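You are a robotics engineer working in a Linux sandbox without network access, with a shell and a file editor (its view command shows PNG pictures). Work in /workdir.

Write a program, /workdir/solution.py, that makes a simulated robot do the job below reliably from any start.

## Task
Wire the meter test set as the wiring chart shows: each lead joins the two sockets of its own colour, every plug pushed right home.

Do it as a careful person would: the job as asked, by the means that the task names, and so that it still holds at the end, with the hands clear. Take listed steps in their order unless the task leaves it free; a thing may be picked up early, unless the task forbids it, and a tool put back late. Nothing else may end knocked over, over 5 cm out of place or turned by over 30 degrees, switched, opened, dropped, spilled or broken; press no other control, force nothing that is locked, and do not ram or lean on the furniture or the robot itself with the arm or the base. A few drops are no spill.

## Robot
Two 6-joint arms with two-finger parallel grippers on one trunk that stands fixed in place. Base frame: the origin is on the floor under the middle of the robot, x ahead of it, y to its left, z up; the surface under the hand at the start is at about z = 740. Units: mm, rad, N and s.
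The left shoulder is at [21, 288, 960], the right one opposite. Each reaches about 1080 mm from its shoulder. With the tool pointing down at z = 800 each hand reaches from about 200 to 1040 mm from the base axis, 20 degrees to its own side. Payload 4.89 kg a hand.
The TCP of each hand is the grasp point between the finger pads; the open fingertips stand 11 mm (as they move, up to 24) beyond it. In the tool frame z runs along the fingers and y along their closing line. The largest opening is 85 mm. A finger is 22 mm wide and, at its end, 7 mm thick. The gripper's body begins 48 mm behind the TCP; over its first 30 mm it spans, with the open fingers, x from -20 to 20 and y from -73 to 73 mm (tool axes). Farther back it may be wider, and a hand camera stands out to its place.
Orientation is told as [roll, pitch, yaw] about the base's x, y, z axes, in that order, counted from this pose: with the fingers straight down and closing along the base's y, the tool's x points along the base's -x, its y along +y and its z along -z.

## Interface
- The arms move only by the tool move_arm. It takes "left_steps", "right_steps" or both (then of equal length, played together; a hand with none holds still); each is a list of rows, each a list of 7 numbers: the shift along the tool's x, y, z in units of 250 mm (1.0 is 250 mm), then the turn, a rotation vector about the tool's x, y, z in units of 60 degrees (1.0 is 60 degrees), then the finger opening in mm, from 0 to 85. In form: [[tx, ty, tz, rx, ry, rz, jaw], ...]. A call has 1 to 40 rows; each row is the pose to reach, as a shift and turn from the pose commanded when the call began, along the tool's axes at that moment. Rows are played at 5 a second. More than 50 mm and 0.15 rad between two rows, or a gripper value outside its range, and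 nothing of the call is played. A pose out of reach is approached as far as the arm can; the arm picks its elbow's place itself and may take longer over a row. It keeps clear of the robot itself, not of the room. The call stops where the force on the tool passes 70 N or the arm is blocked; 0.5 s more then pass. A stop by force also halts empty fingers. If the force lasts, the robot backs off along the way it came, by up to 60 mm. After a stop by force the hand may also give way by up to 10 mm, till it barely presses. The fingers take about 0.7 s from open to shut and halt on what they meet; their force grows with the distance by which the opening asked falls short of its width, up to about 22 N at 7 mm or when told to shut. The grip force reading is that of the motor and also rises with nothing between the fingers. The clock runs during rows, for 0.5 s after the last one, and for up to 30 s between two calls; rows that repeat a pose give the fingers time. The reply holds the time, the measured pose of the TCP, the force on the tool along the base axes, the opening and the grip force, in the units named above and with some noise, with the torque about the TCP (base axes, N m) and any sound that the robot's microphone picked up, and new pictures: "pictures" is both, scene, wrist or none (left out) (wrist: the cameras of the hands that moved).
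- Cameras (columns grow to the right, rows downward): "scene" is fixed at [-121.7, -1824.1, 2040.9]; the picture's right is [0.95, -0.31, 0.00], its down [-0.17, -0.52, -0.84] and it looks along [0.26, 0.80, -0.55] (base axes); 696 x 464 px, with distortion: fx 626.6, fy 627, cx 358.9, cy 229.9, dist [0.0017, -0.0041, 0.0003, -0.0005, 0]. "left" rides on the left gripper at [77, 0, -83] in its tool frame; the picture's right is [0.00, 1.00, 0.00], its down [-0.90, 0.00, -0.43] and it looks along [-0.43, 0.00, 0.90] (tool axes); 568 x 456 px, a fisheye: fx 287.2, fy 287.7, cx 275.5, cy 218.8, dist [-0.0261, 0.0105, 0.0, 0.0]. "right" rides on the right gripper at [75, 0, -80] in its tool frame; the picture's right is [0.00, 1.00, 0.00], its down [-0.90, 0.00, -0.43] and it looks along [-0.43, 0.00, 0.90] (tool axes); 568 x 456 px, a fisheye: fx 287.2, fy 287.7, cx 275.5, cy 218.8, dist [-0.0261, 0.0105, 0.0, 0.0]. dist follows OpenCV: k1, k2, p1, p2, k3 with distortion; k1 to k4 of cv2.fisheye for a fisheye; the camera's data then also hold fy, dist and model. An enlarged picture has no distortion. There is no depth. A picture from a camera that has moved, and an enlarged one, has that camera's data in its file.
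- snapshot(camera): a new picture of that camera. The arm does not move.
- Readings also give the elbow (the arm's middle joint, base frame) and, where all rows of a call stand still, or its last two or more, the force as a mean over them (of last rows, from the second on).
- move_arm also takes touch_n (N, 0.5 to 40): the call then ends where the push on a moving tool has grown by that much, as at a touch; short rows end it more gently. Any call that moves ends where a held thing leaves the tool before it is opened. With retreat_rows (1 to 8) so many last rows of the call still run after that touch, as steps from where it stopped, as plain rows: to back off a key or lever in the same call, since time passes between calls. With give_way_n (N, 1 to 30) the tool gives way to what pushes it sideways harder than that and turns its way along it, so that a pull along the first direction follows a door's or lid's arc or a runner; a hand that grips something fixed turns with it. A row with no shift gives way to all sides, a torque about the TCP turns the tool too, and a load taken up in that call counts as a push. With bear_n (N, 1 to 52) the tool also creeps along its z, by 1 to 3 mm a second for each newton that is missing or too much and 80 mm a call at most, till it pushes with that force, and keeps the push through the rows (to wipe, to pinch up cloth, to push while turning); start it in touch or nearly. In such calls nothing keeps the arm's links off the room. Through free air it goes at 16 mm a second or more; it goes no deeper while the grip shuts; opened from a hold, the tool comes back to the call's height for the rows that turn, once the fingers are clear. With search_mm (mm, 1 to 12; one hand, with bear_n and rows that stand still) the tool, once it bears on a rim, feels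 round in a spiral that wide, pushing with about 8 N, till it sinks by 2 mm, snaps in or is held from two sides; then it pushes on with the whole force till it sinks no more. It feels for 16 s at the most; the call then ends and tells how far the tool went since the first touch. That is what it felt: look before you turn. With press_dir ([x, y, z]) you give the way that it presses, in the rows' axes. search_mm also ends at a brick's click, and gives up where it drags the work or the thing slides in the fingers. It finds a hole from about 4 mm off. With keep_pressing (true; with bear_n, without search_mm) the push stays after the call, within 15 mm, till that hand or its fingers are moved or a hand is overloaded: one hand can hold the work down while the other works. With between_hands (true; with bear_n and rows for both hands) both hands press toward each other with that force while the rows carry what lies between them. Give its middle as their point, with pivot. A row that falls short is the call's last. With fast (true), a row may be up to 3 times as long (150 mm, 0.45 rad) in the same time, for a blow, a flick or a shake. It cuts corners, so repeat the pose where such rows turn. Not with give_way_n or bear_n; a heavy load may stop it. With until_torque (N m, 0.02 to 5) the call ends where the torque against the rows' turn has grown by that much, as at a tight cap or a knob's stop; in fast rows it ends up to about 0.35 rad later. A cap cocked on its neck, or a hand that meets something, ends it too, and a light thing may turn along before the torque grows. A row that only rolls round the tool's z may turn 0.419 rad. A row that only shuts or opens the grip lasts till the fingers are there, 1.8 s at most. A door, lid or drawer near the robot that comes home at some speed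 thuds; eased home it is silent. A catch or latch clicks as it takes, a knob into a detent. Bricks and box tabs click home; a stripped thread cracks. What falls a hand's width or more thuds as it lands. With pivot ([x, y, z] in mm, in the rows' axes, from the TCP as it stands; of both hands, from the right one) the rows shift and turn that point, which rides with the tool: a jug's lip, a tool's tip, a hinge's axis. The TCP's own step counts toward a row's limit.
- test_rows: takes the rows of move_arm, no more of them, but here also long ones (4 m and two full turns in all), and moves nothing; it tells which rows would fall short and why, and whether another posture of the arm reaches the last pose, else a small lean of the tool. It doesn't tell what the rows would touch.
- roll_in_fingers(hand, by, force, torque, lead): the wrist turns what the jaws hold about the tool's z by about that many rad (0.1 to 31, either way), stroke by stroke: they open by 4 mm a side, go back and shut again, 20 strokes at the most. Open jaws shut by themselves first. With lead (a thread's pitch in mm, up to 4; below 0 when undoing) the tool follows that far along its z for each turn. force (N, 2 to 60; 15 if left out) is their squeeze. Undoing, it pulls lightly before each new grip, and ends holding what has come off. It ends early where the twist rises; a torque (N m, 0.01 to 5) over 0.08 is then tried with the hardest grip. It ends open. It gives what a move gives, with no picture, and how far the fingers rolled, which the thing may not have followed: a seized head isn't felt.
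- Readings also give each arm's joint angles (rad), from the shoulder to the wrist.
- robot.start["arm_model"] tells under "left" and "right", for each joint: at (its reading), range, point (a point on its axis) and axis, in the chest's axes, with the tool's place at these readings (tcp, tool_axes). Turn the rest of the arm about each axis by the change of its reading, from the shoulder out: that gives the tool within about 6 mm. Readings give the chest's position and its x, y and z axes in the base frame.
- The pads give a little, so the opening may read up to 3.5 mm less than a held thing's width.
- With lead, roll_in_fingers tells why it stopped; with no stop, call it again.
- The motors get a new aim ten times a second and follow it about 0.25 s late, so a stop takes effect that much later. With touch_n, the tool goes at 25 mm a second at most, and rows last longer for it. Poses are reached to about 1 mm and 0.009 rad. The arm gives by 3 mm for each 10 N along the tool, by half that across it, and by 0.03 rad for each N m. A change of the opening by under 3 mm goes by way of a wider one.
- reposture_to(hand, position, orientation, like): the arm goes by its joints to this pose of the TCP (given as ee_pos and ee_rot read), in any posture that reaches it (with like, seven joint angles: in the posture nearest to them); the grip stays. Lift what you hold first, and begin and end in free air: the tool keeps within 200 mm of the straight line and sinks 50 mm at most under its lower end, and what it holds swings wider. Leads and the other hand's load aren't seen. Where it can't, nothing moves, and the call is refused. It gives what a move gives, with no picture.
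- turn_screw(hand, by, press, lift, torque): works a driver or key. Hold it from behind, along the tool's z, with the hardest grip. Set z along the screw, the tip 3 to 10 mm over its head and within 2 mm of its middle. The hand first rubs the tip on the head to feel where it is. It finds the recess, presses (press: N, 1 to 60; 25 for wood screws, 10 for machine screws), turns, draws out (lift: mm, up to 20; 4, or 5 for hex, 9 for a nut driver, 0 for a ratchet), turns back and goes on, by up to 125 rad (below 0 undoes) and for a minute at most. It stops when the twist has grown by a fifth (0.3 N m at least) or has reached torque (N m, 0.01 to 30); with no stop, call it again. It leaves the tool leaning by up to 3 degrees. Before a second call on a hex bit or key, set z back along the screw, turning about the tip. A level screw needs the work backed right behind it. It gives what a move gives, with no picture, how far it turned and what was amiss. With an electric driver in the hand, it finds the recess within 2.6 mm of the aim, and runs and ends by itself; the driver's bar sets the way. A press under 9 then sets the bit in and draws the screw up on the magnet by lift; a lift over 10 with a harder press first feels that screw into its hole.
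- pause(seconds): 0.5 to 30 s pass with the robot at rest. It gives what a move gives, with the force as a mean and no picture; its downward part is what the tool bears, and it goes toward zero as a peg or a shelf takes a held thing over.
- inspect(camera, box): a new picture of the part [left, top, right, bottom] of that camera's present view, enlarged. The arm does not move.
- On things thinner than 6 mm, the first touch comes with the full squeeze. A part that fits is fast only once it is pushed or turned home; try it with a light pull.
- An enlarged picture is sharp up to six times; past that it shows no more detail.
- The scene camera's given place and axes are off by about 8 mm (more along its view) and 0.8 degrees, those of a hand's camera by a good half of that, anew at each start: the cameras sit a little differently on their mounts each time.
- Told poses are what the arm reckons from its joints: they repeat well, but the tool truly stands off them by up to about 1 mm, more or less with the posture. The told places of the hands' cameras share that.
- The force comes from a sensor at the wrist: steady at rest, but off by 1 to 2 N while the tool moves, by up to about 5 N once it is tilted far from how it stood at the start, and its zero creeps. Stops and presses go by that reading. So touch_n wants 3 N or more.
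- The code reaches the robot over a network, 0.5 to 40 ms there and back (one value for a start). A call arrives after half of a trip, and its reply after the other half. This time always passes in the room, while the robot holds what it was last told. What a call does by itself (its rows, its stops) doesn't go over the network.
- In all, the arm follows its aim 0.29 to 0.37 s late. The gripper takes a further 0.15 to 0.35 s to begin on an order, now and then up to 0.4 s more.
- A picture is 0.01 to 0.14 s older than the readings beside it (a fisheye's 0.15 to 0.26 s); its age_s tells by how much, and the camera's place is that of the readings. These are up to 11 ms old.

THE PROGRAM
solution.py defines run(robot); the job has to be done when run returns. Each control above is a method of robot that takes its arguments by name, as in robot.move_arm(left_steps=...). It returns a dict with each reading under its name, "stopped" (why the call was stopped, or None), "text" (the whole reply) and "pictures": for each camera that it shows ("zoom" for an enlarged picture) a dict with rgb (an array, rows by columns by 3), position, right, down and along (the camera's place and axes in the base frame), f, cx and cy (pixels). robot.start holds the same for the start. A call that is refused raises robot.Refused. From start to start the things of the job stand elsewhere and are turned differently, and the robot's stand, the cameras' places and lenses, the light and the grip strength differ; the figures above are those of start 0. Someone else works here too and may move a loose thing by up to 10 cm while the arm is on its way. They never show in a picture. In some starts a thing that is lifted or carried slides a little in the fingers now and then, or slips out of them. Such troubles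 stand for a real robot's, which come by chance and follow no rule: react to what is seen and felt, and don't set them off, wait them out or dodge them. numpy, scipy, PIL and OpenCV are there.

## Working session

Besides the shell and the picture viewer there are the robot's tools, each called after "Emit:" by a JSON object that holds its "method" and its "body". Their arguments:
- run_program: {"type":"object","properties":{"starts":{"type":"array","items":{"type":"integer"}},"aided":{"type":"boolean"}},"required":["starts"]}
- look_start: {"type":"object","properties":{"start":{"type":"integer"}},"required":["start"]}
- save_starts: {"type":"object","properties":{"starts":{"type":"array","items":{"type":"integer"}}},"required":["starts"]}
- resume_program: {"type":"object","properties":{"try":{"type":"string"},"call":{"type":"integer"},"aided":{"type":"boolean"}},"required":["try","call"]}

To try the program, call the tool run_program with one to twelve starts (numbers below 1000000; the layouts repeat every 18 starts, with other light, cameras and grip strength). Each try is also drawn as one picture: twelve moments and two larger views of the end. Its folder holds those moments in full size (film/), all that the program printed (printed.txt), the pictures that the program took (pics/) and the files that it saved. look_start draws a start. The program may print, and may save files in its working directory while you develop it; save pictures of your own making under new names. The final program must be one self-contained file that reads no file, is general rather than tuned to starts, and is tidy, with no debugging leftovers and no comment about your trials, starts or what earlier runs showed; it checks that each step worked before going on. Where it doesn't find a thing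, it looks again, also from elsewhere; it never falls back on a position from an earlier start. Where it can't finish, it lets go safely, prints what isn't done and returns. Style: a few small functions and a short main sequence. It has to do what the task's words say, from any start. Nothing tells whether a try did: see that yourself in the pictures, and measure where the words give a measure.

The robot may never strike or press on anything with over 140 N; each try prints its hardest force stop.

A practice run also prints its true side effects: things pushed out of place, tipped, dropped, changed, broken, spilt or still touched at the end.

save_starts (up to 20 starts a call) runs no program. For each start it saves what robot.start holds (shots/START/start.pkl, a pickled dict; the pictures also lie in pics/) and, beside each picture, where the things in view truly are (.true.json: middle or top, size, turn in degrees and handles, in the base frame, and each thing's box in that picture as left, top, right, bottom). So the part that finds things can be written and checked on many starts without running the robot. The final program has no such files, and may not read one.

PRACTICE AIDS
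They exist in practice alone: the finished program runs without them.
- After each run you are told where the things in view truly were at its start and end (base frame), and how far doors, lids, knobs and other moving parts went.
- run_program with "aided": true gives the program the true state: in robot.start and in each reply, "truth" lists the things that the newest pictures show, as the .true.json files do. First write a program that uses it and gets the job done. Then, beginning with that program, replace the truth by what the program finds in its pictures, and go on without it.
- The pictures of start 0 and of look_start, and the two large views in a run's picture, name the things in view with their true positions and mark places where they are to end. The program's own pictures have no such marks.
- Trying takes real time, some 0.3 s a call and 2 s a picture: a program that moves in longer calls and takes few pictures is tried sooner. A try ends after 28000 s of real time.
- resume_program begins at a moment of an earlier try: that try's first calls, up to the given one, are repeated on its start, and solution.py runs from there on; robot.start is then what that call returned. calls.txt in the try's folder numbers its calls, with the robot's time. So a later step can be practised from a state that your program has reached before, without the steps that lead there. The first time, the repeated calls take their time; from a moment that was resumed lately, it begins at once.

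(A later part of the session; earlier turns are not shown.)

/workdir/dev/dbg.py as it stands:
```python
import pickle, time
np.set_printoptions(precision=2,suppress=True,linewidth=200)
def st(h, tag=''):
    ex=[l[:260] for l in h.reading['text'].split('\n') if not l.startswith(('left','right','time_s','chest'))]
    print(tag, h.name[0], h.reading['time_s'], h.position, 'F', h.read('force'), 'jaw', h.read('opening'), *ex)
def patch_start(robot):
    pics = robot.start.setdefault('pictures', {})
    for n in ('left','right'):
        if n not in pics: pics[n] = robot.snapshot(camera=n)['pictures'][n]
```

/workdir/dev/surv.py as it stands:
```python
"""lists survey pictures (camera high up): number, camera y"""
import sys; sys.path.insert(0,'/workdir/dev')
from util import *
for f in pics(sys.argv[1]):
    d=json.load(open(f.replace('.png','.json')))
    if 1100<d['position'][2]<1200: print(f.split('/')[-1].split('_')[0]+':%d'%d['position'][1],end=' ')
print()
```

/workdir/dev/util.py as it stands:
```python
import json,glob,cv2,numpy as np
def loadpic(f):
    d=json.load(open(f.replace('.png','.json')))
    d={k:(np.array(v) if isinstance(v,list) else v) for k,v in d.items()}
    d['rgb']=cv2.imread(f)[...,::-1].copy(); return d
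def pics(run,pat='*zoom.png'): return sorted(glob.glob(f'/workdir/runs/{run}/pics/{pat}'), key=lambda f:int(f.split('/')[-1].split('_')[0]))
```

```bash
cd /workdir; cp solution.py v2/keep_012.py; python3 dev/sm.py 012_start16 | cut -c1-330 | head -22; python3 dev/surv.py 012_start16 | cut -c1-500
```

```text
== 012_start16 misfit ['0.09', '0.07'] n 47 minpanel 0.2 minheld 0.45 mingapscore 0.20 snaps 13
   last gaps -0.1 0.2 -0.4 0.0 0.1 -0.4 0.2 -0.5 -0.2 -0.1 -0.4 -0.5 -0.2 None None None
   BLUE 0 t101 c56 S l 221 [(0.95, 403, 203, 100)] | H l (0.93) room [ 7.5 19.5] DRAG l [419.4 142.5] (0.87, ([419.9, 138.5])) [T] down 0.4 open 12 set down [342.2 28.8] at [341.8 29.1] [ 0.2 -0.8 0.7] 
   BLUE 1 t128 c70 S l 221 [(0.89, 346, 97, 150)] | H r (1.00) room [19.5 19.5] [T] down 0.2 open 21 held 0.74 [-0.2 -0.8 -1.9] p1 -> meter panel 0.79 [-0.3 0.3 0.3] held 0.71 [ 0.8 0.7 -1.2] p1 [snap] search [19.8 0.4 -0. ] True roll 0.00 panel 0.87 [-0.1 0. -0.3] gap 0.73 -0.4 
   BLACK 0 t325 c163 S r 33 [(0.80, 415, -5, 110)] | H l (0.84) room [19.5 9. ] DRAG r [443.4 -84.3] (0.87, ([444.4, -78.3])) [T] down 0.5 open 12 set down [393.6 166.5] at [393.8 166.3] [ 0.5 -1.5 0.7] 
   BLACK 1 t367 c180 S r 33 [(0.76, 387, 228, 100)] S l 309 [(0.73, 383, 242, 100)] S r -370 [] | H l (0.78) room [19.5 7.5] [T] down 1.6 open 18 held 0.72 [-1. -1.2 -3.7] p-0 -> source panel 0.70 [ 0. -0.1 -0.1] held 0.45 [-0. 1.3 -5. ] p-3 search [14.5 -0.2 -2. ] False roll 0.00 panel 0.78 [-0.1 0.1 0. ] gap 0.54 4.6 PRESS 15 
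   YELLOW 0 t484 c237 S r 82 [(0.92, 408, 129, 150), (0.45, 517, 37, 90)] | H r (0.99) room [ 7.5 19.5] DRAG l [460.1 93.2] (0.82, ([451.6, 96.2])) [T] down 0.2 open 12 set down [ 354.9 -129.6] [T] at [394.5 -38. ] [1.1 0.3 0.2] 
   YELLOW 1 t523 c252 [thud] S l 82 [(0.97, 402, 71, 59)] | H r (0.97) room [19.5 7.5] [T] down 0.3 open 18 held 0.69 [ 0.5 -0.5 -1.3] p1 -> load [T] set down [ 349.2 -127.5] at [ 346.4 -131.1] [-0.6 -0.5 -0.6] panel 0.91 [ 0.3 0.2 -0.2] gap 0.27 None gNone gNone 
   YELLOW 2 t580 c274 S r -65 [(0.95, 354, -137, 350)] | H r (0.96) room [19.5 19.5] [T] down 0.6 open 21 held 0.75 [-1. 0.7 -0.9] p0 -> load [T] set down [ 348.9 -275.4] [T] at [ 444.2 -291. ] [ 2.7 9.3 -1.3] [T] panel 0.82 [-0.3 0. 0.2] gap 0.26 None gNone [thud] [!stopped in row 1 (right hand): the held thing left the tool; t
   YELLOW 3 t619 c295 S r -136 [(0.59, 528, -74, 110)] S r -429 [] S r 250 [] no cable spot 0 
   YELLOW 4 t630 c301 S r -136 [(0.60, 529, -74, 110)] S r -16 [(0.67, 545, -117, 300), (0.54, 528, -84, 110)] S r -366 [] S l 313 [] no cable spot 1 
   YELLOW 5 t644 c310 S l -16 [(0.69, 547, -118, 300), (0.60, 529, -83, 110)] S l 238 [] S r -441 [] no cable spot 1 
   YELLOW 6 t655 c317 S r -16 [(0.69, 545, -117, 300), (0.56, 528, -84, 110)] S r 237 [] S r -442 [] no cable spot 1 
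   YELLOW 7 t668 c323 S r -16 [(0.68, 546, -118, 300), (0.55, 529, -85, 110)] S l 313 [] S r -366 [] no cable spot 1 
   YELLOW 8 t682 c331 S r -16 [(0.69, 545, -117, 300), (0.54, 528, -83, 110)] S r 249 [] S r -430 [] no cable spot 1 
   YELLOW 9 t693 c337 S r -16 [(0.68, 545, -117, 300), (0.53, 528, -83, 110)] S r 226 [] S r -453 [] no cable spot 1 
   GREY 0 t1012 c462 S r -315 [(0.85, 440, -394, 280)] | H r (0.93) room [19.5 19.5] [T] down -0.5 open 21 held 0.69 [-0.3 0.5 -0.8] p1 -> source panel 0.20 None set down [ 358.5 -106.4] at [ 359.3 -106.7] [-0.6 0.1 0.5] panel 0.24 None meter 0.98 source 0.98 load 0.90 left [4, 4, 4, 7, 7, 7, 3] [-2.4 -0.4 7. ] 0.09 [581.5 -65.2
   GREY 1 t1138 c519 S r -98 [(0.73, 368, -120, 40)] S r -370 [] S l 309 [] | H l (0.85) room [ 8.5 19.5] [T] down 3.1 open 18 held 0.51 [ 8.6 -1.4 -3.2] p13 -> source panel 0.71 [-0.3 0.2 -0. ] held 0.47 [ 8.8 0.6 -5. ] p8 search [20.9 0.2 -2. ] False roll 0.00 panel 0.74 [ 0.2 -0.3 0.1] gap 0.45 4.3 PRESS 15 g4.9 PRESS 18 [sna
   YELLOW 0 t1267 c605 S l -111 [(0.57, 547, -138, 280), (0.53, 526, -84, 119)] S r -415 [] S l 264 [] no cable spot 0 
   YELLOW 1 t1280 c613 S l -111 [(0.55, 548, -139, 280), (0.54, 527, -86, 119)] S l -19 [(0.77, 522, -73, 110), (0.54, 548, -145, 280), (0.47, 536, -100, 310)] S r -369 [] S l 310 [] no cable spot 0 
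   YELLOW 2 t1297 c623 S l -19 [(0.77, 522, -74, 110), (0.53, 548, -145, 280), (0.45, 536, -101, 310)] S l 227 [] S r -452 [] no cable spot 0 
   YELLOW 3 t1308 c630 S r -19 [(0.78, 522, -73, 110), (0.57, 548, -145, 280), (0.47, 536, -100, 310)] S r 249 [] S r -430 [] no cable spot 0 
042:-65 046:264 073:224 091:222 117:96 120:-65 144:-105 170:-29 172:266 175:-413 199:33 218:33 221:310 224:-369 256:243 280:82 296:83 320:-64 342:-137 344:-429 346:250 348:-137 350:-16 353:-367 356:313 358:-16 360:239 363:-441 365:-16 367:237 369:-442 371:-16 375:314 378:-366 380:-16 382:249 384:-429 386:-16 388:227 390:-452 392:-15 396:265 418:153 441:-30 444:265 466:84 489:3 492:264 495:-415 517:-317 576:-98 578:-370 581:310 664:-110 667:-414 670:266 672:-110 674:-18 677:-368 680:311 682:-18 6
```

```bash
cd /workdir && python3 dev/top.py 012_start16 440 -70 200 3 199 218 256 280 296 320 342 350 492; grep -a -A3 "^YELLOW [012] t[45]" runs/012_start16/log.txt | cut -c1-500 | tail -22
```

```text
YELLOW 0 t430 c215 S l 241 [('0.99', 385, 85, 210), ('0.97', 345, 169, 190)] | H r ('1.00', array([ 1.5, -3. ]), 0) room [19.5 19.5] [T] down -0.7 open 21 held 0.73 [ 1.5  0.4 -1.3] p1 jaw 11.6 [ 0.   0.3 -0.8]
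  -> meter panel 0.79 [ 0.6 -0.  -0. ] held 0.71 [ 2.2  0.  -0.9] p1 jaw 11.6 [-0.7  0.   0.5]
search [16.6  0.6 -1. ] False roll 0.00 [snap] panel 0.89 [ 0.1  0.1 -0. ] gap 0.65 -0.4

YELLOW 0 t484 c237 S r 82 [('0.92', 408, 129, 150), ('0.45', 517, 37, 90)] | H r ('0.99', array([ 0.5, -1. ]), -4) room [ 7.5 19.5] DRAG l [460.1  93.2] ('0.82', array([451.6,  96.2])) [T] down 0.2 open 12 set down [ 354.9 -129.6] [T] at [394.5 -38. ] [1.1 0.3 0.2] 
YELLOW 1 t523 c252 [thud] S l 82 [('0.97', 402, 71, 59)] | H r ('0.97', array([ 1.5, -1.5]), 0) room [19.5  7.5] [T] down 0.3 open 18 held 0.69 [ 0.5 -0.5 -1.3] p1 jaw 12.0 [-0.9  0.6  0.7]
  -> load [T] set down [ 349.2 -127.5] at [ 346.4 -131.1] [-0.6 -0.5 -0.6] panel 0.91 [ 0.3  0.2 -0.2] gap 0.27 None
panel 0.93 [ 0.2 -0.  -0.1] gap 0.23 None
panel 0.94 [-0.1 -0.1 -0.1] gap 0.22 None
--
YELLOW 2 t580 c274 S r -65 [('0.95', 354, -137, 350)] | H r ('0.96', array([1.5, 0.5]), 2) room [19.5 19.5] [T] down 0.6 open 21 held 0.75 [-1.   0.7 -0.9] p0 jaw 12.0 [-0.4 -0.1 -0.4]
  -> load [T] set down [ 348.9 -275.4] [T] at [ 444.2 -291. ] [ 2.7  9.3 -1.3] [T] panel 0.82 [-0.3  0.   0.2] gap 0.26 None
panel 0.68 [0.4 0.  0. ] gap 0.24 None
[thud] [!stopped in row 1 (right hand): the held thing left the tool; the commanded pose is now the measured one] panel 0.94 [-1.3  1.2  2.1] gap 0.24 None
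```

View /workdir/v/m.png

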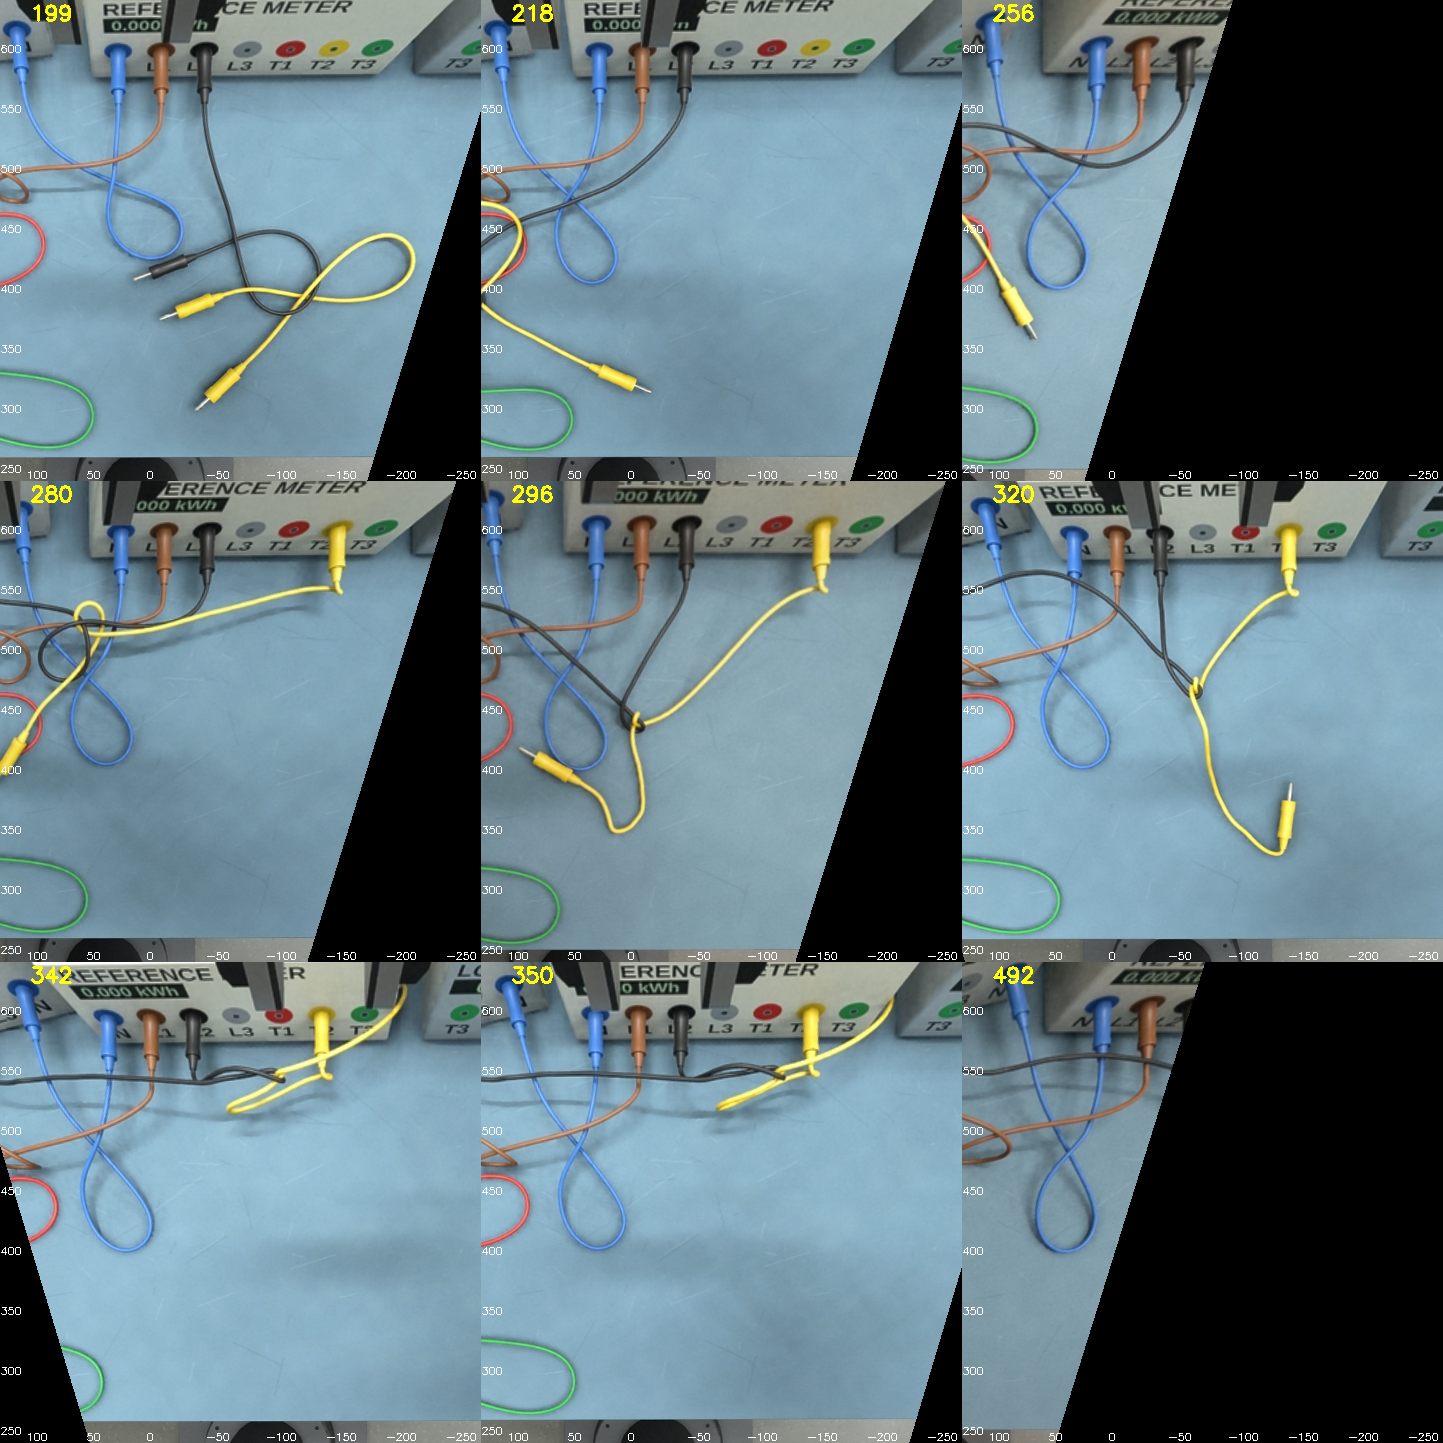

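```bash
cd /workdir && python3 dev/sm.py 012_start4 012_start9 012_start10 012_start12 012_start17 | grep -v "last gaps" | sed -E 's/ (held 0\.[6-9][0-9]) \[[^]]*\] p[-0-9]+/ h/g; s/ panel 0\.[5-9][0-9] \[[^]]*\]//g; s/ True roll [-0-9.]+//' | cut -c1-300; for k in 4 9 10 11 12 15 16 17; do grep -a -A12 "^EXTRA" runs/012_start$k/log.txt | tr '\n' ' ' | sed -E 's/panel [0-9.]+ \[[^]]*\]//g; s/\[ *[-0-9. ]+\]//g; s/ +/ /g' | cut -c10-330; echo; done
```

```text
== 012_start4 misfit ['0.11', '0.05'] n 17 minpanel 0.57 minheld 0.58 mingapscore 0.49 snaps 14
   RED 0 t518 c240 S l 261 [(0.78, 477, 292, 100)] | H r (0.96) room [19.5 7.5] DRAG l [494.5 229.2] (1.00, ([497.5, 213.2])) [T] down 0.5 open 12 set down [480.4 48.6] at [480.2 48.4] [-0.3 -0.8 -0.4] 
   RED 1 t558 c256 S l 261 [(0.99, 464, 130, 100)] | H r (0.99) room [19.5 19.5] [T] down -0.1 open 21 h -> load h [snap] search [18.5 -0.1 -0.4] gap 0.62 -0.5 
   GREY 0 t799 c349 S r -205 [(0.85, 621, -293, 290), (0.63, 646, -85, 70)] DRAG r [ 603.9 -212.7] (1.00, ([ 603.4, -200.2])) [T] down -0.1 open 12 set down [516.8 1.1] at [516.6 1.1] [ 0.1 -0.1 0.1] 
   GREY 1 t829 c362 S r -205 [(0.91, 529, -88, 280)] | H l (0.92) room [19.5 19.5] [T] down 0.4 open 21 h -> source h [snap] search [19.5 0. -0.1] gap 0.62 -0.6 g-0.4 g-0.1 g-0.6 g-0.2 g-0.1 g0.1 g-0.0 g0.1 g0.1 g-0.1 g-0.4 g-0.6 g-0.5 g-0.4 
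   EXTRA 0 t0 [! [736.7 45.2 783.8 -0.1] [746.5 270.9 784. -0. ] [ 732.7 -183.5 785.4 0.1] meter 0.97 source 0.98 load 0.95 left [4, 4, 4, 7, 7, 7, 3] [2.6 0.5 5.2] 0.10 [736.2 44.6 783.7 -0.1] [746.6 270.3 783.4 -0. ] [ 732.9 -184. 785. 0.1] right [3, 3, 3, 7, 7, 7, 4] [ 1.7 1.9 -2.9] 0.06 [736.9 4
== 012_start9 misfit ['0.07', '0.07'] n 18 minpanel 0.61 minheld 0.59 mingapscore 0.50 snaps 14
   BLUE 0 t101 c56 S l 236 [(0.95, 624, 233, 70)] | H l (0.96) room [19.5 9.5] DRAG l [612.6 202.8] (1.00, ([613.1, 201.8])) [T] down -0.1 open 12 set down [514.5 86.5] at [515.2 86. ] [-0.4 1.2 -0.5] 
   BLUE 1 t127 c70 S l 236 [(0.89, 514, 126, 100)] | H l (0.97) room [19.5 19.5] [T] down -1.2 open 21 h -> meter h [snap] search [18.3 -0. -0.1] gap 0.71 -0.8 
   BROWN 0 t208 c112 S l 17 [(0.69, 630, 20, 50)] S l 312 [] S r -367 [] | H l (0.85) room [7.5 7.5] DRAG l [571.6 -24.7] (0.98, ([591.1, -17.2])) [T] down -0.1 open 12 set down [543.4 224.8] at [543.7 224.7] [-0.5 -0.5 0. ] 
   BROWN 1 t250 c133 S l 17 [(0.97, 570, 198, 20)] | H l (0.99) room [19.5 16. ] [T] down -1.1 open 18 h -> source h [snap] search [19.2 0.1 -0.2] gap 0.66 -0.5 
   GREY 0 t783 c358 S r -267 [(0.92, 595, -350, 270)] DRAG r [ 594.6 -291.7] (1.00, ([ 594.1, -285.7])) [T] down 0.4 open 12 set down [518.6 -60.7] at [518.7 -61.1] [-0.1 -0.5 0. ] 
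   GREY 1 t813 c371 S r -267 [(0.86, 522, -120, 270)] | H l (0.93) room [19.5 19.5] [T] down -0.2 open 21 h -> source held 0.59 [ 0.1 1.2 -0.7] p1 [snap] search [18.5 -0.7 -0.6] gap 0.58 -0.6 g-0.4 g0.0 g-0.1 g-0.1 g-0.2 g0.1 g-0.0 g0.0 g-0.2 g-0.2 g-0.1 g-0.4 g-0.3 g-0.1 
   EXTRA 0 t0 [! [754.6 -18.1 780.9 0. ] [745.5 209.1 781.3 0. ] [ 730.6 -228.6 781.6 0. ] meter 0.98 source 0.98 load 0.95 left [4, 4, 4, 7, 7, 7, 3] [-1.5 -0.5 -6.2] 0.09 [754.7 -18.3 782.3 0. ] [746.1 208.8 782.8 0. ] [ 731. -229.5 782.5 0. ] right [3, 3, 3, 7, 7, 7, 4] [ 3.9 -4.7 -4.4] 0.09 [754
== 012_start10 misfit ['0.08', '0.07'] n 20 minpanel 0.62 minheld 0.62 mingapscore 0.53 snaps 14
   BROWN 0 t188 c100 S l -31 [(0.77, 427, -29, 100)] | H l (0.99) room [16.5 19.5] [T] down 5.9 open 19 
   BROWN 1 t201 c108 S l -31 [(0.76, 426, -28, 100)] S r -365 [] S l 314 [] | H l (0.99) room [16. 19.5] [T] down 6.8 open 18 
   BROWN 2 t226 c122 S l -31 [(0.77, 426, -28, 100)] S l 231 [] S r -448 [] | H l (0.99) room [16. 19.5] [T] down 6.7 open 18 
   BROWN 3 t249 c136 S l -31 [(0.76, 427, -29, 110)] S l 255 [] S r -424 [] DRAG r [445.6 -88.2] (1.00, ([448.6, -92.7])) [T] down 0.2 open 12 set down [381.8 175.8] at [381.6 175.7] [ 0.4 -0.8 -0.3] 
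   BROWN 4 t290 c154 S r -31 [(0.92, 341, 140, 239)] S r -359 [] S l 320 [(0.90, 341, 139, 239)] | H l (0.97) room [19.5 9.5] DRAG l [358. 166.8] (0.99, ([359.5, 168.3])) [T] down 0.3 open 12 set down [390. 35.1] at [389.2 35.4] [ 0.1 1.2 -0.3] [T] 
   BROWN 5 t332 c173 S l -31 [(0.85, 371, 15, 260)] S l 242 [] S r -437 [] | H l (0.99) room [19.5 19.5] [T] down 0.2 open 21 h -> source h [snap] search [19. -0.3 -0.7] gap 0.64 -0.6 
   EXTRA 0 t0 [! [605.9 -60.3 782.5 -0.1] [605.9 169.8 782.5 -0.1] [ 581.3 -280.8 781.8 0. ] meter 0.98 source 0.98 load 0.93 left [4, 4, 4, 7, 7, 7, 3] [-0.2 3.5 1.3] 0.07 [605.4 -60.3 783.1 -0.1] [606.1 169.9 783.1 -0.1] [ 580.7 -282.1 782.9 0. ] right [3, 3, 3, 7, 7, 7, 4] [-1.9 -2.1 3.4] 0.04 [6
== 012_start12 misfit ['0.07', '0.04'] n 18 minpanel 0.51 minheld 0.58 mingapscore 0.52 snaps 14
   BLUE 0 t107 c56 S l 231 [(0.52, 584, 230, 100)] S l -14 [] S r -364 [] | H r (0.58) room [ 9.5 19.5] DRAG l [609.5 157.9] (1.00, ([608.5, 161.9])) [T] down 0.1 open 12 set down [502. 85.1] at [501.8 85.6] [-0.3 -0.3 0.1] 
   BLUE 1 t151 c76 S l 231 [(0.98, 491, 162, 100)] | H l (0.97) room [19.5 19.5] [T] down 0.0 open 21 h -> meter h [snap] search [19.1 -0.2 -0.7] gap 0.73 -0.5 
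   RED 0 t545 c248 S l 201 [(0.94, 556, 285, 100)] | H r (0.97) room [ 7.5 19.5] DRAG l [561.7 244.6] (0.90, ([561.7, 250.1])) [T] down 0.1 open 12 set down [498.8 -11.5] at [499.1 -11.6] [ 0. -0.5 0.7] 
   RED 1 t589 c265 S l 201 [(0.95, 488, 27, 100)] | H r (1.00) room [19.5 19.5] [T] down -0.2 open 21 h -> load h [snap] search [17.5 0.4 -0.7] gap 0.63 -0.6 
   GREY 0 t838 c360 S r -263 [(0.79, 602, -346, 280)] DRAG r [ 594.7 -279.6] (1.00, ([ 593.2, -266.1])) [T] down 0.2 open 12 set down [520.7 -56.5] at [520.4 -56.5] [ 0.3 -0.2 1. ] 
   GREY 1 t869 c373 S r -263 [(0.88, 532, -131, 280)] | H l (0.93) room [19.5 19.5] [T] down 0.0 open 21 h -> source h [snap] search [17.8 -0. -0.7] gap 0.58 -0.5 g0.1 g-0.0 g-0.3 g0.0 g-0.2 g-0.2 g-0.1 g-0.1 g0.1 g-0.1 g-0.3 g-0.4 g-0.3 g-0.1 
   EXTRA 0 t0 [! [730.4 -14.4 782.3 0. ] [747.2 216.6 782.4 0.1] [ 728.2 -232.6 782.5 0.1] meter 0.98 source 0.98 load 0.95 left [4, 4, 4, 7, 7, 7, 3] [-0.2 7.2 1.9] 0.06 [730.8 -14. 782.5 0. ] [746.8 216.7 783.3 0.1] [ 729. -230.4 782.8 0.1] right [3, 3, 3, 7, 7, 7, 4] [-3.1 0.5 11.3] 0.06 [730.9 -
== 012_start17 misfit ['0.08', '0.11'] n 18 minpanel 0.62 minheld 0.54 mingapscore 0.53 snaps 14
   BLUE 0 t100 c56 S l 281 [(0.99, 532, 284, 110)] | H l (0.99) room [13.5 19.5] DRAG l [541.9 257.2] (0.98, ([542.9, 257.2])) [T] down 0.1 open 12 set down [460.9 86.2] at [461. 86.7] [-1.7 0.8 -0.2] 
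   BLUE 1 t130 c71 S l 281 [(0.99, 449, 120, 90)] | H l (1.00) room [19.5 19.5] [T] down 0.1 open 21 h -> meter h [snap] search [16.9 0.2 -0.6] gap 0.70 -0.5 
   BROWN 0 t211 c113 S l 18 [(0.95, 531, 22, 100)] | H l (0.98) room [14.5 19.5] DRAG l [550.2 -55.3] (1.00, ([548.7, -49.3])) [T] down 0.0 open 12 set down [505.2 225.7] at [505.4 226. ] [-1. 0.1 0.3] 
   BROWN 1 t244 c128 S l 18 [] S r -317 [] S l 362 [(0.89, 443, 231, 200)] | H l (0.97) room [19.5 19.5] [T] down -1.1 open 21 h -> source h [snap] search [20.1 0.3 -0.5] gap 0.70 -0.4 
   RED 0 t550 c266 S l 203 [(1.00, 534, 276, 100)] | H r (1.00) room [19.5 19.5] [T] down -0.1 open 21 no plug, jaw 0.0 
   RED 1 t571 c278 S l 203 [(0.99, 537, 273, 110)] | H r (0.99) room [19.5 19.5] [T] down -0.2 open 21 h -> load h [snap] search [18.4 -0.3 0.2] gap 0.58 -0.7 
   GREY 0 t816 c374 S r -265 [(0.83, 543, -326, 270)] short left [-5. 24.2 6. ] | H l (0.92) room [19.5 19.5] [T] down -1.1 open 21 h -> source h [snap] search [18.7 -0. -0.4] gap 0.66 -0.3 g-0.3 g-0.1 g-0.4 g-0.2 g0.0 g-0.2 g-0.1 g0.0 g0.0 g-0.1 g-0.2 g-0.2 g-0.2 g-0.6 
   EXTRA 0 t0 [! [713.5 -12.7 781.9 0. ] [703.8 223.5 782.3 -0.1] [ 704.4 -216.2 781.7 -0. ] meter 0.98 source 0.98 load 0.95 left [4, 4, 4, 7, 7, 7, 3] [-3. 3.5 -3.6] 0.08 [713. -12.5 782.7 0. ] [704.4 224. 782.5 -0.1] [ 703.9 -215.8 783. -0. ] right [3, 3, 3, 7, 7, 7, 4] [-4.5 -1.2 11.7] 0.07 [712
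0 [! meter 0.97 source 0.98 load 0.95 left [4, 4, 4, 7, 7, 7, 3] 0.10 right [3, 3, 3, 7, 7, 7, 4] 0.06 G 0.70 -0.2 -0.4 G 0.72 -0.3 -0.4 G 0.67 0.0 0.1 G 0.66 -0.2 0.1 G 0.71 -0.2 -0.4 G 0.71 -0.3 -0.4 

0 [! meter 0.98 source 0.98 load 0.95 left [4, 4, 4, 7, 7, 7, 3] 0.09 right [3, 3, 3, 7, 7, 7, 4] 0.09 G 0.61 -0.1 -0.4 G 0.63 -0.2 -0.4 G 0.59 0.2 0.1 G 0.63 -0.2 0.1 G 0.69 -0.1 -0.1 G 0.67 -0.2 -0.1 

0 [! meter 0.98 source 0.98 load 0.93 left [4, 4, 4, 7, 7, 7, 3] 0.07 right [3, 3, 3, 7, 7, 7, 4] 0.04 G 0.64 -0.2 -0.0 G 0.71 -0.2 -0.0 G 0.74 -0.1 -0.1 G 0.66 -0.3 -0.1 G 0.74 -0.1 -0.2 G 0.71 -0.2 -0.2 

0 [! meter 0.97 source 0.97 load 0.89 left [4, 4, 4, 7, 7, 7, 3] 0.08 right [3, 3, 3, 7, 7, 7, 4] 0.04 G 0.63 -0.3 -0.3 G 0.64 -0.2 -0.3 G 0.64 -0.2 -0.1 G 0.62 -0.0 -0.1 G 0.67 -0.4 -0.6 G 0.67 -0.3 -0.6 

0 [! meter 0.98 source 0.98 load 0.95 left [4, 4, 4, 7, 7, 7, 3] 0.06 right [3, 3, 3, 7, 7, 7, 4] 0.06 G 0.65 -0.1 0.1 G 0.66 -0.1 0.1 G 0.58 -0.1 -0.2 G 0.59 -0.3 -0.2 G 0.70 -0.2 -0.3 G 0.73 -0.3 -0.3 

0 [! meter 0.98 source 0.98 load 0.92 left [4, 4, 4, 7, 7, 7, 3] 0.11 right [3, 3, 3, 7, 7, 7, 4] 0.09 G 0.72 -0.1 0.1 G 0.69 0.0 0.1 G 0.66 0.1 0.1 G 0.69 0.1 0.1 G 0.73 -0.1 -0.0 G 0.72 -0.2 -0.0 

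0 [! meter 0.97 source 0.98 load 0.89 left [4, 4, 4, 7, 7, 7, 3] 0.07 right [3, 3, 3, 7, 7, 7, 4] 0.07 G 0.67 -0.3 -0.1 G 0.68 -0.3 -0.1 G 0.64 -0.1 -0.4 G 0.62 -0.1 -0.4 G 0.69 -0.4 -0.4 G 0.71 -0.2 -0.4 

0 [! meter 0.98 source 0.98 load 0.95 left [4, 4, 4, 7, 7, 7, 3] 0.08 right [3, 3, 3, 7, 7, 7, 4] 0.07 G 0.70 -0.1 -0.3 G 0.70 -0.0 -0.3 G 0.60 -0.0 -0.2 G 0.61 0.1 -0.2 G 0.67 -0.2 -0.2 G 0.65 -0.2 -0.2 
```

```bash
cd /workdir && f=$(ls runs/012_start11/pics/*zoom.png | sort -V | tail -1); python3 -c "
import cv2; cv2.imwrite('v/m.png',cv2.imread('$f')[::-1,::-1])"
```

```text
(no output)
```

View /workdir/v/m.png

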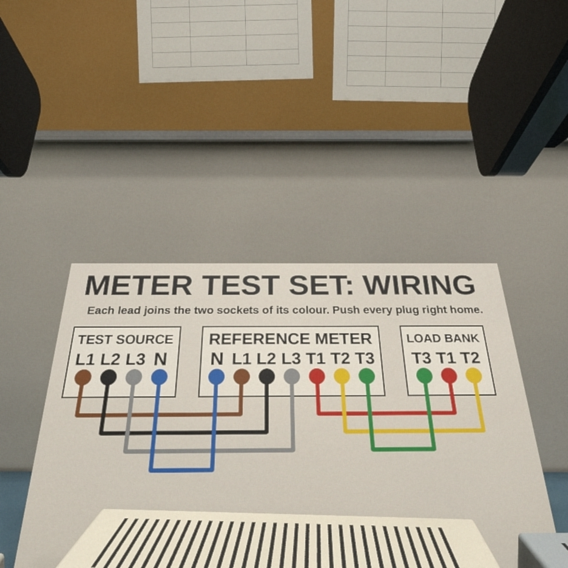

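```bash
cd /workdir; cat v2/build.sh; wc -l v2/*.py; cat v2/a_base.py
```

```text
#!/bin/bash
cd /workdir/v2
if [ "$1" = final ]; then cat a_base.py b_outline.py c_panels.py d_bench.py e_hand.py f_job.py | grep -v '#D$' > ../solution.py
else cat a_base.py b_outline.py c_panels.py d_bench.py e_hand.py f_job.py dbg.py > ../solution.py; fi
python3 -m py_compile ../solution.py && wc -l ../solution.py
   145 v2/a_base.py
    42 v2/b_outline.py
    75 v2/c_panels.py
    97 v2/d_bench.py
    47 v2/dbg.py
   171 v2/e_hand.py
   381 v2/f_job.py
   918 v2/keep_010.py
   918 v2/keep_011.py
   958 v2/keep_012.py
    13 v2/t_cal.py
    21 v2/t_cal2.py
    24 v2/t_drag.py
    26 v2/t_map.py
    23 v2/t_seat.py
  3859 total
"""Wires the meter test set: each lead joins the two sockets of its own colour.

Lengths are in mm and angles in rad, in the base frame. A hand's pose is [x, y, z, yaw, lean, roll].
A panel is [x, y, z, yaw]: the middle of its row of sockets and the way into them.
A plug's own frame starts at the middle of its barrel and has x along the pin.
"""
from collections import namedtuple
from functools import cached_property
from itertools import product

import cv2
import numpy as np
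from scipy.optimize import least_squares
from scipy.spatial.transform import Rotation

# The sockets of each instrument from left to right, as on the wiring chart.
CHART = {
    "source": ["brown", "black", "grey", "blue"],
    "meter": ["blue", "brown", "black", "grey", "red", "yellow", "green"],
    "load": ["green", "red", "yellow"],
}
# Leads that lie where the others will hang go first.
ORDER = ["blue", "brown", "black", "yellow", "red", "green", "grey"]
PRINT_RGB = {"brown": (135, 78, 42), "black": (32, 32, 32), "grey": (140, 140, 142),
             "blue": (42, 95, 180), "red": (195, 38, 38), "yellow": (220, 190, 40),
             "green": (45, 145, 68), "panel": (180, 178, 170)}
BENCH_RGB = np.float32([0.44, 0.58, 0.68])
# Ranges of hue (degrees), saturation, and lightness as a share of the bench's.
SHADES = {"bench": ((185, 225), (0.27, 0.47), (0, 9)), "blue": ((205, 232), (0.47, 1), (0.3, 9)),
          "green": ((120, 175), (0.33, 1), (0, 9)), "yellow": ((42, 100), (0.25, 1), (0.4, 9)),
          "brown": ((10, 36), (0.25, 1), (0, 9)), "red": ((-35, 10), (0.25, 1), (0, 9)),
          "black": ((-40, 320), (0, 0.29), (0, 0.72)), "grey": ((-40, 320), (0, 0.24), (0.66, 9))}

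BENCH_Z, SOCKET_Z, CLEAR_Z, CARRY_Z = 740.0, 783.0, 890.0, 835.0
SOCKET_PITCH, DISC_RADIUS = 34.0, 11.0
PLUG_RADIUS, BOOT_END, BARREL_END, PIN_TIP, CABLE_LENGTH = 6.0, -26.0, 16.0, 32.0, 380.0
FINGER_REACH, PINCH_DEPTH, PINCH_BACK, LEAN = 24.0, 21.5, 4.0, 0.15
WRIST_OFFSET, MIN_SPAN, MAX_SPAN, MAX_TWIST = 134.0, 230.0, 890.0, 2.9

AHEAD, LEFT, UP = np.eye(3)
CUBE = np.array(list(product((-1.0, 1.0), repeat=3)))
TOOL_DOWN = np.diag([-1.0, 1.0, -1.0])

Socket = namedtuple("Socket", "instrument colour")
Find = namedtuple("Find", "score place yaw")
Box = namedtuple("Box", "middle yaw half")
Held = namedtuple("Held", "tip lean")
SOCKETS = [Socket(name, colour) for name, colours in CHART.items() for colour in colours]


class NotDone(Exception):
    """The job can't go on."""


# ---- Geometry

def heading(yaw):
    return np.array([np.cos(yaw), np.sin(yaw), 0.0])


def leftward(yaw):
    return heading(yaw + np.pi / 2)


def level_axes(yaw):
    return np.array([heading(yaw), leftward(yaw), UP]).T


def tool_axes(yaw, lean, roll=0.0):
    """Fingers down, swung forward by lean and sideways by roll, the whole turned by yaw."""
    return Rotation.from_euler("yxz", [-lean, roll, yaw]).as_matrix() @ TOOL_DOWN


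def posed(place, yaw=0.0, lean=0.0, roll=0.0, point=(0, 0, 0)):
    """The hand's pose that brings this point of the tool to the place."""
    return np.r_[place - tool_axes(yaw, lean, roll) @ point, yaw, lean, roll]


def shifted(pose, shift):
    return np.r_[pose[:3] + shift, pose[3:]]


def distance(a, b):
    return np.linalg.norm(a[..., :2] - b[..., :2], axis=-1)


def plane_grid(origin, first, second, half_first, half_second, step):
    a = np.arange(-half_first, half_first + step / 2, step)
    b = np.arange(-half_second, half_second + step / 2, step)
    return origin + a[:, None, None] * first + b[None, :, None] * second


def socket_offsets(name):
    count = len(CHART[name])
    return ((count - 1) / 2 - np.arange(count)) * SOCKET_PITCH


def socket_places(name, panel):
    return panel[:3] + socket_offsets(name)[:, None] * leftward(panel[3])


def panel_corners(name, panel):
    return panel[:3] + (CUBE * [10, socket_offsets(name)[0] + 42, 25]) @ level_axes(panel[3]).T


class View:
    """A picture with its camera's pose, corrected by the mount's error (shift, turn)."""

    def __init__(self, picture, mount=np.zeros(6)):
        self.picture = picture
        told = np.array([picture[k] for k in ("right", "down", "along")], float).T
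        self.position = np.array(picture["position"], float) + told @ mount[:3]
        self.axes = told @ Rotation.from_rotvec(mount[3:]).as_matrix()
        self.focal = np.array([picture["f"], picture.get("fy", picture["f"])])
        self.centre = np.array([picture["cx"], picture["cy"]])

    @cached_property
    def log_rgb(self):
        return np.log(self.picture["rgb"].astype(np.float32) + 20)

    @cached_property
    def edges(self):
        """Thin edges, each as the cosine and sine of twice the direction across it."""
        down, right = np.gradient(cv2.GaussianBlur(self.log_rgb, (0, 0), 1.3), axis=(0, 1))
        thin = cv2.Canny(np.int16(right * 1e4), np.int16(down * 1e4), 60, 100, L2gradient=True) > 0
        doubled = ((right + 1j * down) ** 2).sum(2)
        doubled = thin * doubled / (np.abs(doubled) + 0.012 ** 2)
        return np.float32(np.dstack([doubled.real, doubled.imag]))

    def project(self, points):
        q = (np.asarray(points, float) - self.position) @ self.axes
        if self.picture.get("model") == "fisheye":
            off = np.maximum(np.hypot(q[..., 0], q[..., 1]), 1e-9)
            angle = np.arctan2(off, q[..., 2])
            scale = angle * np.polyval([*self.picture["dist"][3::-1], 1.0], angle ** 2) / off
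        else:
            scale = 1 / np.maximum(q[..., 2], 1e-3)
        return q[..., :2] * scale[..., None] * self.focal + self.centre

    def sample(self, grid):
        """Log colours where this grid of points appears; NaN outside the picture."""
        pixels = np.float32(self.project(grid))
        return cv2.remap(self.log_rgb, pixels, None, cv2.INTER_LINEAR, borderValue=[np.nan] * 3)
```

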